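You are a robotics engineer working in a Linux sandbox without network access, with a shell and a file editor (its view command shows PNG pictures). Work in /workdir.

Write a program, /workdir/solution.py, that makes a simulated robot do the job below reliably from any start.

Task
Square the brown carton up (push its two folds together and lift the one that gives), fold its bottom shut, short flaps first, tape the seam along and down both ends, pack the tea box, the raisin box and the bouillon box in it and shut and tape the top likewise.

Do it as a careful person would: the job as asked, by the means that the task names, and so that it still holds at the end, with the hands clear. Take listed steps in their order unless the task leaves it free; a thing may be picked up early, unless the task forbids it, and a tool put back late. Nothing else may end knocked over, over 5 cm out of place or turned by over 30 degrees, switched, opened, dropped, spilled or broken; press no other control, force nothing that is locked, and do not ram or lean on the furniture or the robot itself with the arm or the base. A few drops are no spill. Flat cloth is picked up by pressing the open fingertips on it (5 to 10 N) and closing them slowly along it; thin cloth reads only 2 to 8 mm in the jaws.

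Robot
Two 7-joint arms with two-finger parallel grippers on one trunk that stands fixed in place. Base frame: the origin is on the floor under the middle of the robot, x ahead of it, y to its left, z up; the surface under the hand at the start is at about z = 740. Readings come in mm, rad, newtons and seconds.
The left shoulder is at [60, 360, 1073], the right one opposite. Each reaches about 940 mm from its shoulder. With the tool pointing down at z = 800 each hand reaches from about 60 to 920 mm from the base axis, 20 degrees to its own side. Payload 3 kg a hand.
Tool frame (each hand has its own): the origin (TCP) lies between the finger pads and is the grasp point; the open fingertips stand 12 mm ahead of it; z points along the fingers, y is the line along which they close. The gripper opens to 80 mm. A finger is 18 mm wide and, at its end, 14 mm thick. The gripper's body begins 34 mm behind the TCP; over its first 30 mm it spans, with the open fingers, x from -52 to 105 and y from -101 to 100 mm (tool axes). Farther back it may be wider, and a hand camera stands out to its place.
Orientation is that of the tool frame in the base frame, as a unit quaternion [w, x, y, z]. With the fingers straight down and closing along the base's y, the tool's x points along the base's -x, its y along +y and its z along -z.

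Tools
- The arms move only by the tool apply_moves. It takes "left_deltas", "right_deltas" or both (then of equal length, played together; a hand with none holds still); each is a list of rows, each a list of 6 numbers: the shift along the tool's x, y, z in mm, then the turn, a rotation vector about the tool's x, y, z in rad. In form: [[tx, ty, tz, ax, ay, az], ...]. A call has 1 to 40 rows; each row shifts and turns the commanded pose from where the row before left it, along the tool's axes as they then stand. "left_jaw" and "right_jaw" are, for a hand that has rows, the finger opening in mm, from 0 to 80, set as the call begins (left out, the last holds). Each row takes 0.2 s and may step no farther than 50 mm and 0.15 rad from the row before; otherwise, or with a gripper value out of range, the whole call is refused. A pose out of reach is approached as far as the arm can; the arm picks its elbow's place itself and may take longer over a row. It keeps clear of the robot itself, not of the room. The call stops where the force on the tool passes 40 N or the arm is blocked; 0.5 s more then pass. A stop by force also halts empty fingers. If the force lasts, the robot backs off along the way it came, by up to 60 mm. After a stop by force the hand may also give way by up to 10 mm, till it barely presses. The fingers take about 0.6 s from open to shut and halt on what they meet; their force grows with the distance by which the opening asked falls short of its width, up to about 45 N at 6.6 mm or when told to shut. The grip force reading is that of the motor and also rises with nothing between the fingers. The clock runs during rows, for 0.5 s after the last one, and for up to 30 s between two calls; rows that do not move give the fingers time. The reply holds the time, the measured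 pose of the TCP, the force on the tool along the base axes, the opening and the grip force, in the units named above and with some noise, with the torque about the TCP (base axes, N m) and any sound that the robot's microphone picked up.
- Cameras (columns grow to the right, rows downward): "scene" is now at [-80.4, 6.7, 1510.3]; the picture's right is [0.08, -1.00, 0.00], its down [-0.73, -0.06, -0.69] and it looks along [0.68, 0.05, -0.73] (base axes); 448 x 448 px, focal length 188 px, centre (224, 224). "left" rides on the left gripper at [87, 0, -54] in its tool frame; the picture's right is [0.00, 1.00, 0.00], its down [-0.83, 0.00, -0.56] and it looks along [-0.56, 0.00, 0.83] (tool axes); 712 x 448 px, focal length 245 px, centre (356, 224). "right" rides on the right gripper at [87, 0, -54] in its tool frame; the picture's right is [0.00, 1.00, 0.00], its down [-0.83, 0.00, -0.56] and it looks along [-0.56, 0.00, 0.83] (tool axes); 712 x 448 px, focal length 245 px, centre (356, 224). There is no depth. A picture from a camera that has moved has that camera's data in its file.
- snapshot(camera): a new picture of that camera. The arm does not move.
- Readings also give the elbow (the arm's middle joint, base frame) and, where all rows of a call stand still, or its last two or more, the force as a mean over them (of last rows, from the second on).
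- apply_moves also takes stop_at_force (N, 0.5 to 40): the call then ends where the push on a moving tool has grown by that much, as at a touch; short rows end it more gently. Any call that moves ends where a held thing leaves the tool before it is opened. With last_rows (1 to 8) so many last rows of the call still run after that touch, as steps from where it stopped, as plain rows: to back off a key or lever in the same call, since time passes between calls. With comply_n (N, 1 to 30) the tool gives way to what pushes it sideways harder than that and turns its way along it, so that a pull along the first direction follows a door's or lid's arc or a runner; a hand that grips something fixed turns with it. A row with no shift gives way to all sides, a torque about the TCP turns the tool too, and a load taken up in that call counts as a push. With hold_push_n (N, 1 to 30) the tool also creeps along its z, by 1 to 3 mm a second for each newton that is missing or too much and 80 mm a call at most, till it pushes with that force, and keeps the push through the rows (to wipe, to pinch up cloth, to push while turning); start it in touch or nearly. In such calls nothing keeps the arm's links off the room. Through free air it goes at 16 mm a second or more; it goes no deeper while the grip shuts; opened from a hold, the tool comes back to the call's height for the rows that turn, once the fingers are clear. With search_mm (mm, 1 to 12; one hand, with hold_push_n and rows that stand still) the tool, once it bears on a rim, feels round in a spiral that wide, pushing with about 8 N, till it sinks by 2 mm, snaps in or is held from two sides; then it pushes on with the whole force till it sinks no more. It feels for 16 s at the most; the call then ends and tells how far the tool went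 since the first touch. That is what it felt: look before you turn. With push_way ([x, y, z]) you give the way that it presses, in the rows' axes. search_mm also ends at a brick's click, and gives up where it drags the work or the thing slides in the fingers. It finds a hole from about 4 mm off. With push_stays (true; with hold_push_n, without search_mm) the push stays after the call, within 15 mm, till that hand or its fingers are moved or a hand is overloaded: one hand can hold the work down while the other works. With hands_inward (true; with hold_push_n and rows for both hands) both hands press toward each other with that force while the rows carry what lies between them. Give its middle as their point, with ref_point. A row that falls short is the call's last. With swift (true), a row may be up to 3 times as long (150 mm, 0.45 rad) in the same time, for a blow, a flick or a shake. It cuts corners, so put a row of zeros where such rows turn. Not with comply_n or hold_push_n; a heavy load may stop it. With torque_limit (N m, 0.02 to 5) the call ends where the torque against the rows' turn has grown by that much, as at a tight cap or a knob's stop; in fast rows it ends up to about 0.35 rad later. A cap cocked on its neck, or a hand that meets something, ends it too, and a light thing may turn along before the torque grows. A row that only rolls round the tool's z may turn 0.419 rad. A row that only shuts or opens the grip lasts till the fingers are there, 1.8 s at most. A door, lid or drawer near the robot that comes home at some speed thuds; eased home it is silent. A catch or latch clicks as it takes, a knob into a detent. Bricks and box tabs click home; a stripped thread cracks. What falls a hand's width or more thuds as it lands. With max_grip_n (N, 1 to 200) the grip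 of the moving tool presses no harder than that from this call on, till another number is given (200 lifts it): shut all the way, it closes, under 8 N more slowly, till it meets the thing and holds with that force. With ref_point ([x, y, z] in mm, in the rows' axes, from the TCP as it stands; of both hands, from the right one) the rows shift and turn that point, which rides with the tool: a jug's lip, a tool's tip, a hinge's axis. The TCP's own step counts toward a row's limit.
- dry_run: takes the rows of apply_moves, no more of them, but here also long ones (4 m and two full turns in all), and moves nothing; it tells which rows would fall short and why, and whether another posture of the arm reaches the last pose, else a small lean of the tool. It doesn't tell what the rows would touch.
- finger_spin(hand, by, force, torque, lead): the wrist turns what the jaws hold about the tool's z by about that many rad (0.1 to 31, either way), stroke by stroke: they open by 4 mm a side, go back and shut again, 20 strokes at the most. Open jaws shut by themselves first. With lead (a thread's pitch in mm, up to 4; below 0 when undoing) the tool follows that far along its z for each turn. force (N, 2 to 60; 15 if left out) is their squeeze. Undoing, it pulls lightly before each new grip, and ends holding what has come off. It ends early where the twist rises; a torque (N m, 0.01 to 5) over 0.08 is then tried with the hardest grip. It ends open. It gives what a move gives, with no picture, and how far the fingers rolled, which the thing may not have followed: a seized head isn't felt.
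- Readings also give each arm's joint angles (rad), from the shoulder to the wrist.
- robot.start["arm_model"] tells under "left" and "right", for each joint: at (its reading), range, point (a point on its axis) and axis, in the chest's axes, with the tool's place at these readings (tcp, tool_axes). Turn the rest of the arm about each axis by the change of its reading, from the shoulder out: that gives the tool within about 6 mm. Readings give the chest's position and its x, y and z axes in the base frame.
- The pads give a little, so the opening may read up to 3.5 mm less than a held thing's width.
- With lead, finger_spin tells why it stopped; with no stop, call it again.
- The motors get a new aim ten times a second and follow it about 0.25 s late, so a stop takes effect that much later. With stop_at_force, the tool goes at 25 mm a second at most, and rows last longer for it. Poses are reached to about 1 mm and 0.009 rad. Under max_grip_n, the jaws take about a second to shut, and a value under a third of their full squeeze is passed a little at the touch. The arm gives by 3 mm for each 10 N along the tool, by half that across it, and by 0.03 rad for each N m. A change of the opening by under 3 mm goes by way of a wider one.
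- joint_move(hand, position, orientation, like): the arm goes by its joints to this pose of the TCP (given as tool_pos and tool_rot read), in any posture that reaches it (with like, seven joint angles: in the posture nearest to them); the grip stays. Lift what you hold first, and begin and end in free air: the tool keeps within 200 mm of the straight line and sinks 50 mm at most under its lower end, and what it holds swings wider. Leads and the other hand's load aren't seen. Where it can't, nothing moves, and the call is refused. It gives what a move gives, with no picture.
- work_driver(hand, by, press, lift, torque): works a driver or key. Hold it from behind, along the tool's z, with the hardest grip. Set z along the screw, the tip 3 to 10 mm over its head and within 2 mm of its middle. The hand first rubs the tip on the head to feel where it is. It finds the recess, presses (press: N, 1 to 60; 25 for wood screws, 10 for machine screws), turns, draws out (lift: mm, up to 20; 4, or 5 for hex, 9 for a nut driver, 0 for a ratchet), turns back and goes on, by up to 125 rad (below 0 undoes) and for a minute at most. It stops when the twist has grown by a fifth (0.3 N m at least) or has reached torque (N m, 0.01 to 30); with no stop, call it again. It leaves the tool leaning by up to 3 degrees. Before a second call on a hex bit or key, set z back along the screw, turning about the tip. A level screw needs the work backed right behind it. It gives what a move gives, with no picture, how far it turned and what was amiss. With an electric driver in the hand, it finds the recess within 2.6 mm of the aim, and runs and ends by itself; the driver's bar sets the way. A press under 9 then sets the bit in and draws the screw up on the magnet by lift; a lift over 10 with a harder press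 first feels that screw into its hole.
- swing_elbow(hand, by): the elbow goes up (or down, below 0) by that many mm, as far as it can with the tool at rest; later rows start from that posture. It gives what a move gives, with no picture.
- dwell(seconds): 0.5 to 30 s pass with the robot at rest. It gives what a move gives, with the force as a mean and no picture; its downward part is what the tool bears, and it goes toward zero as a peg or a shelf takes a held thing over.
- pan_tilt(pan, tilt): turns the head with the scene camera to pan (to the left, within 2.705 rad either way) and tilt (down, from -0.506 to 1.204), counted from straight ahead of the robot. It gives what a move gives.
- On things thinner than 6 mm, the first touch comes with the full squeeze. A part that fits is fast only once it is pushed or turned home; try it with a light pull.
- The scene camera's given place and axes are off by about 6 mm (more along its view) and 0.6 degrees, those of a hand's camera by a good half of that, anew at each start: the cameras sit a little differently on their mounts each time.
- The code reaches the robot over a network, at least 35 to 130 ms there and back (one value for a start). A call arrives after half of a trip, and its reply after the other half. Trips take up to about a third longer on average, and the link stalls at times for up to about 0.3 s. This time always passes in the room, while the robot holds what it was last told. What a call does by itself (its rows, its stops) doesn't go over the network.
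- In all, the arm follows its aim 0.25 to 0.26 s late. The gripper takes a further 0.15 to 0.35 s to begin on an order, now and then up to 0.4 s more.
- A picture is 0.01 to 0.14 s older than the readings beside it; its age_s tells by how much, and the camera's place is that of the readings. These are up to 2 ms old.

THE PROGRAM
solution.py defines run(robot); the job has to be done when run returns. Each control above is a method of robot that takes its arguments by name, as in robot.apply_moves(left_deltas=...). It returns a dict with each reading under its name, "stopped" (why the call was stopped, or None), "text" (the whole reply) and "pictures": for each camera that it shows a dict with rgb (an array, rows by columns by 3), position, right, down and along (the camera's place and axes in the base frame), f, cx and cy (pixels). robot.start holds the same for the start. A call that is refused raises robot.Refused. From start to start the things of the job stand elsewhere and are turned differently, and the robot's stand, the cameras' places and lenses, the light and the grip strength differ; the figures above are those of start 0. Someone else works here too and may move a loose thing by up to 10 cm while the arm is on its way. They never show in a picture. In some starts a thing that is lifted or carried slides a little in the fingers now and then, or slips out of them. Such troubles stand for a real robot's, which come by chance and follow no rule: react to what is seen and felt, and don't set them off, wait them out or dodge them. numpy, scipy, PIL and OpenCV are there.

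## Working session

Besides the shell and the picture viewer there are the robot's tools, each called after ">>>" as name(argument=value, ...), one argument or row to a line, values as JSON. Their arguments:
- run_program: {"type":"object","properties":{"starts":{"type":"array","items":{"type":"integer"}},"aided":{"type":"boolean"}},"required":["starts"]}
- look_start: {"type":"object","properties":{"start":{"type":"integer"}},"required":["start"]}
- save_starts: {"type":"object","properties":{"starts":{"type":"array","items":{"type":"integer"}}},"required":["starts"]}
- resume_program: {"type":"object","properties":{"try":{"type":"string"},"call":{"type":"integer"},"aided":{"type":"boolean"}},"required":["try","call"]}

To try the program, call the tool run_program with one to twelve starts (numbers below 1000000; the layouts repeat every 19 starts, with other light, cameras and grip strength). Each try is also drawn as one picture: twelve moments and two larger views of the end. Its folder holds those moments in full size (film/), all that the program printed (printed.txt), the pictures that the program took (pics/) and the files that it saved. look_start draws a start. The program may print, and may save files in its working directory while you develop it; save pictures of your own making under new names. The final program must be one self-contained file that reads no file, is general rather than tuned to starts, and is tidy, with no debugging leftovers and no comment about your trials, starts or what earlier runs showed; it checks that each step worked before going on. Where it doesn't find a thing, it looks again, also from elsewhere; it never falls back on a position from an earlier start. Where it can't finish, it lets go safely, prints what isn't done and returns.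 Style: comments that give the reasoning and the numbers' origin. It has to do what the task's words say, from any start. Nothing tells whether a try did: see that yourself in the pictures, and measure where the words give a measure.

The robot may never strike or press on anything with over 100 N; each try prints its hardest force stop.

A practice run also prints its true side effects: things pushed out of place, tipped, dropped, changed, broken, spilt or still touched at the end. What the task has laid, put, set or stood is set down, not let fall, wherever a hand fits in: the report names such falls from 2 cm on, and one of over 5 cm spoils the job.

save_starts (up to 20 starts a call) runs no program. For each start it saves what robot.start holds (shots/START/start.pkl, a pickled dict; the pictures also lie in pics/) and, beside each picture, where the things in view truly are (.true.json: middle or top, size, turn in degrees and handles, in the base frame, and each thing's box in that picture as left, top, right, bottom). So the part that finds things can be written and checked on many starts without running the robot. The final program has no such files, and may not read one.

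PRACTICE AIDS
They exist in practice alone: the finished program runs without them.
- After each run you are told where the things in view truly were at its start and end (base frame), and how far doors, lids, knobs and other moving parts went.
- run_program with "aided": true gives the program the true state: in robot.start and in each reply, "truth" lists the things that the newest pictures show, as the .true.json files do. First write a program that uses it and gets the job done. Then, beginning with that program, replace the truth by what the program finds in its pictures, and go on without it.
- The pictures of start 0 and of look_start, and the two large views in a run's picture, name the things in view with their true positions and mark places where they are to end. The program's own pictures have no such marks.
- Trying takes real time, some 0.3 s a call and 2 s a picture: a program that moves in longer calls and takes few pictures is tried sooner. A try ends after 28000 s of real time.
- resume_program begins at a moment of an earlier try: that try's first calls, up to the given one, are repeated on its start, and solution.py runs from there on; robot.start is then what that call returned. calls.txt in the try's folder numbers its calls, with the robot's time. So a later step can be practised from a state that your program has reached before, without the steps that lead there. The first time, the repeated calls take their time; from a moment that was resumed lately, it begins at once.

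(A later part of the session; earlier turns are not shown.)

View /workdir/pics/v.png

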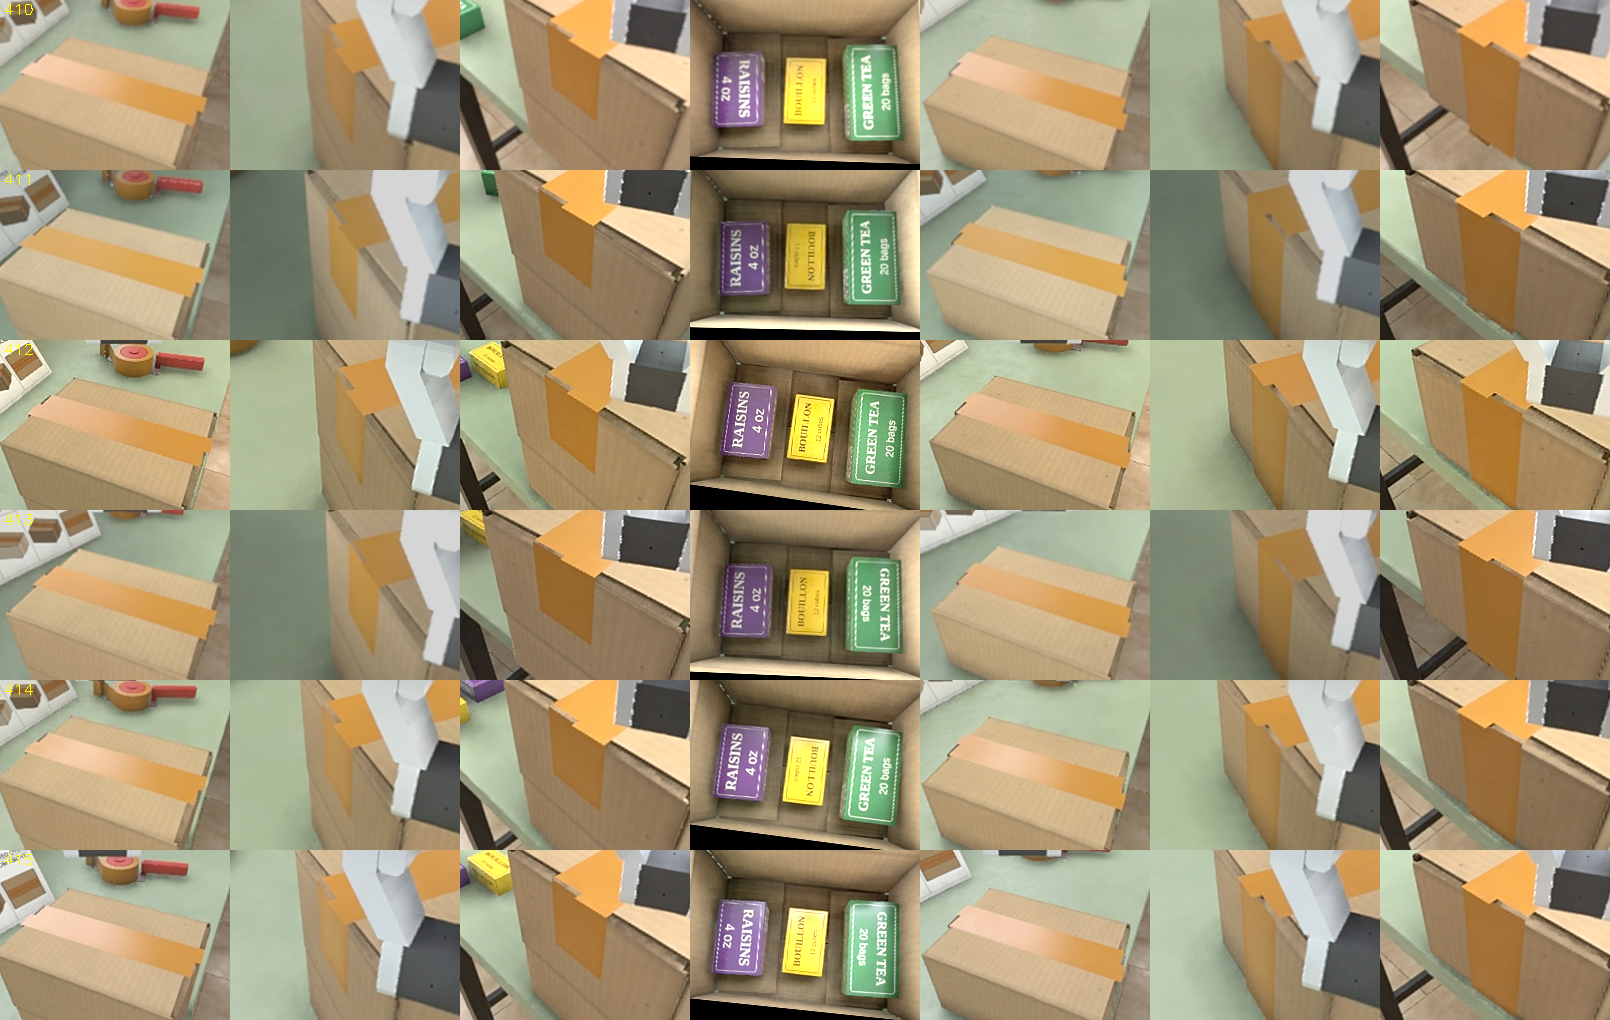

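View /workdir/pics/w.png

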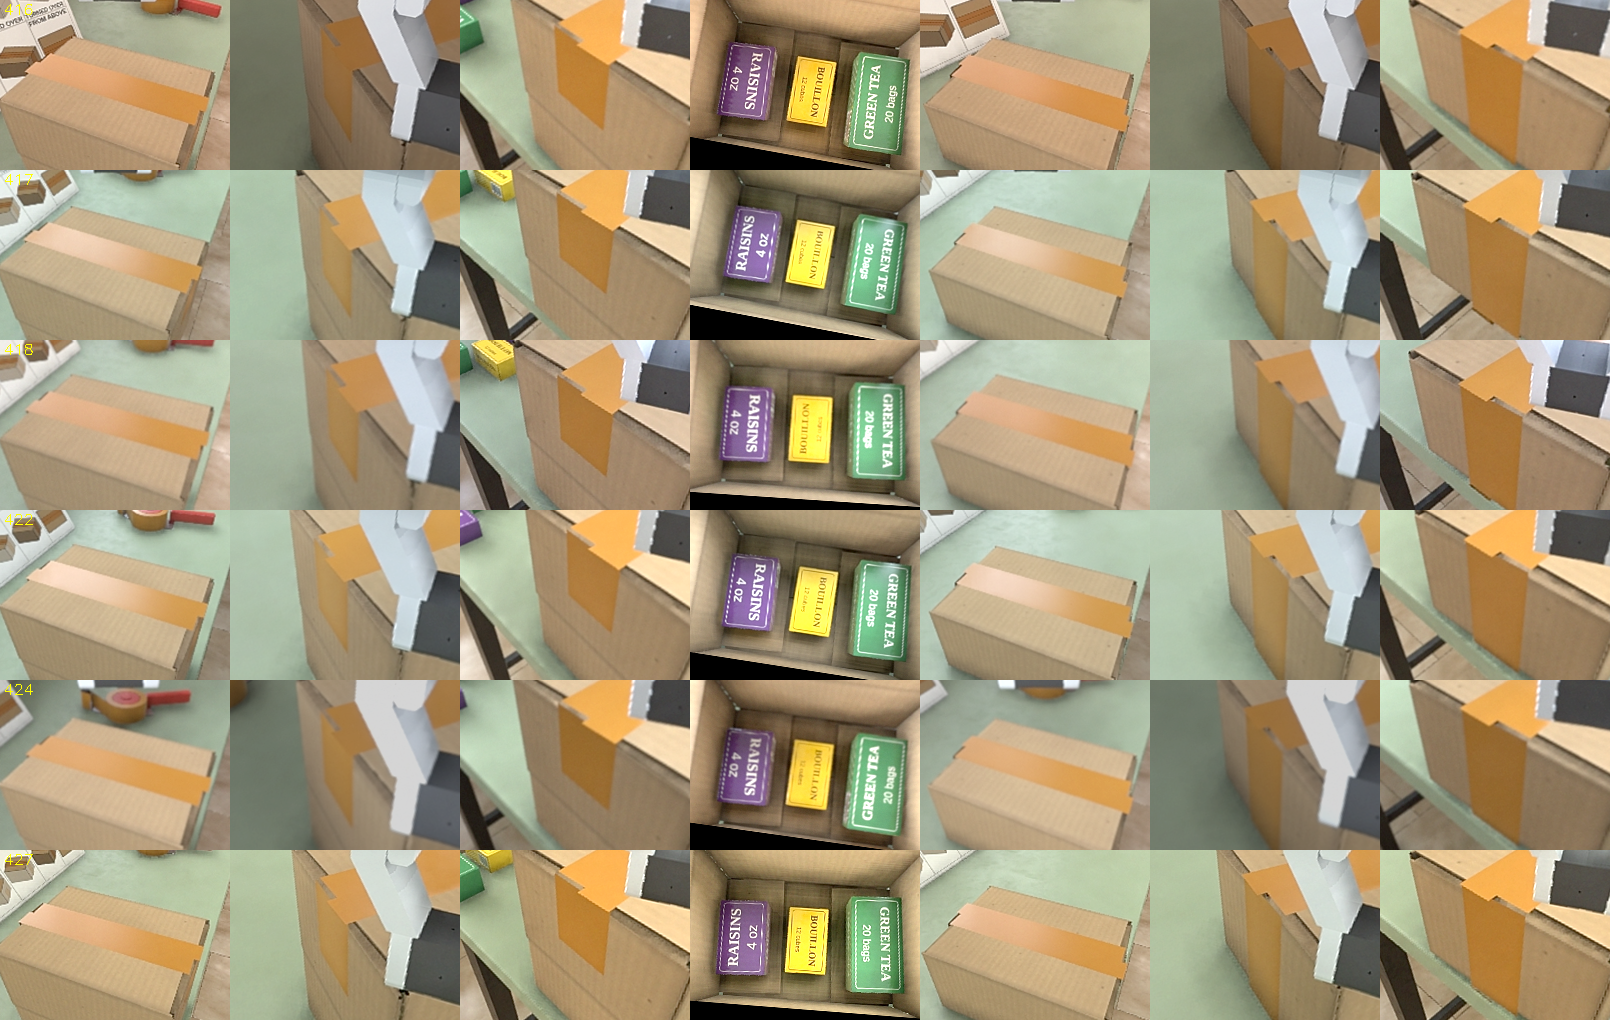

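```bash
cd /workdir && for d in $(ls runs | sort -n | head -6); do echo "$d: $(wc -l < runs/$d/solution.py) lines, $(wc -l < runs/$d/calls.txt) calls, truth refs $(grep -c truth runs/$d/solution.py)"; done; echo; echo "programs with no truth reference:"; for d in $(ls runs | sort -n); do grep -q truth runs/$d/solution.py 2>/dev/null || echo -n "$d($(wc -l < runs/$d/solution.py)) "; done; echo; cat runs/*_start211/printed.txt | tail -8 | cut -c1-250
```

```text
002_start1:  lines,  calls, truth refs 
003_start0: 168 lines, 18 calls, truth refs 4
004_start13: 162 lines, 18 calls, truth refs 4
005_start6: 168 lines, 84 calls, truth refs 3
006_start13: 176 lines, 19 calls, truth refs 4
007_start13: 198 lines, 16 calls, truth refs 4

programs with no truth reference:
002_start1() 047_start55(6) 095_start200(1608) 095_start201(1608) 095_start202(1608) 095_start203(1608) 095_start204(1608) 095_start205(1608) 095_start206(1608) 095_start207(1608) 095_start208(1608) 095_start209(1608) 096_start210(1608) 096_start211(1608) 096_start212(1608) 096_start213(1608) 096_start214(1608) 096_start215(1608) 096_start216(1608) 096_start217(1608) 096_start218(1608) 096_start219(1608) 105_start400(1632) 105_start401(1632) 105_start402(1632) 105_start403(1632) 105_start404(1632) 105_start405(1632) 105_start406(1632) 105_start407(1632) 105_start408(1632) 105_start409(1632) 106_start408(2) 107_start408(2) 108_start410(1631) 108_start411(1631) 108_start412(1631) 108_start413(1631) 108_start414(1631) 108_start415(1631) 108_start416(1631) 108_start417(1631) 108_start418(1631) 108_start422(1631) 108_start424(1631) 108_start427(1631) 
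{'left_tool_pos': [638.9, -81.0, 905.2], 'left_wrist_force': [0.3, 0.1, -0.2], 'left_width': 54.5, 'left_finger_force': 22.1, 'stopped': None} None
[{'name': 'tea box', 'centre': [639.0, -89.0, 885.0], 'yaw': 178.0, 'tilt': 20}, {'name': 'raisin box', 'centre': [574.0, 274.0, 755.0], 'yaw': 90.0, 'tilt': 0}, {'name': 'bouillon box', 'centre': [653.0, 391.0, 756.0], 'yaw': 90.0, 'tilt': 0}]
{'left_tool_pos': [638.1, -89.3, 799.0], 'left_wrist_force': [0.4, 0.0, -0.5], 'left_width': 51.6, 'left_finger_force': 37.5, 'stopped': None} None
[{'name': 'tea box', 'centre': [638.0, -96.0, 776.0], 'yaw': 178.0, 'tilt': 12}, {'name': 'raisin box', 'centre': [574.0, 274.0, 755.0], 'yaw': 90.0, 'tilt': 0}, {'name': 'bouillon box', 'centre': [653.0, 391.0, 756.0], 'yaw': 90.0, 'tilt': 0}]
[640.3 -81.3 796. ] [-0.5 -0.5  0.4] 61.5 [([640.0, -90.0, 773.0], 14)]
[639.5 -89.2 799. ] [-0.6 -0.2  0.1] 61.5 [([640.0, -93.0, 767.0], 0)]
[639.5 -89.  798.9] [ 1.1 -1.  -0.5] 26.4 [([639.0, -110.0, 767.0], 0)]
[639.4 -88.1 949.4] [ 0.6  0.  -0.7] 26.4 [([639.0, -110.0, 767.0], 0)]bash: runs/002_start1/solution.py: No such file or directory
bash: runs/002_start1/calls.txt: No such file or directory
grep: runs/002_start1/solution.py: No such file or directory
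bash: runs/002_start1/solution.py: No such file or directory
```

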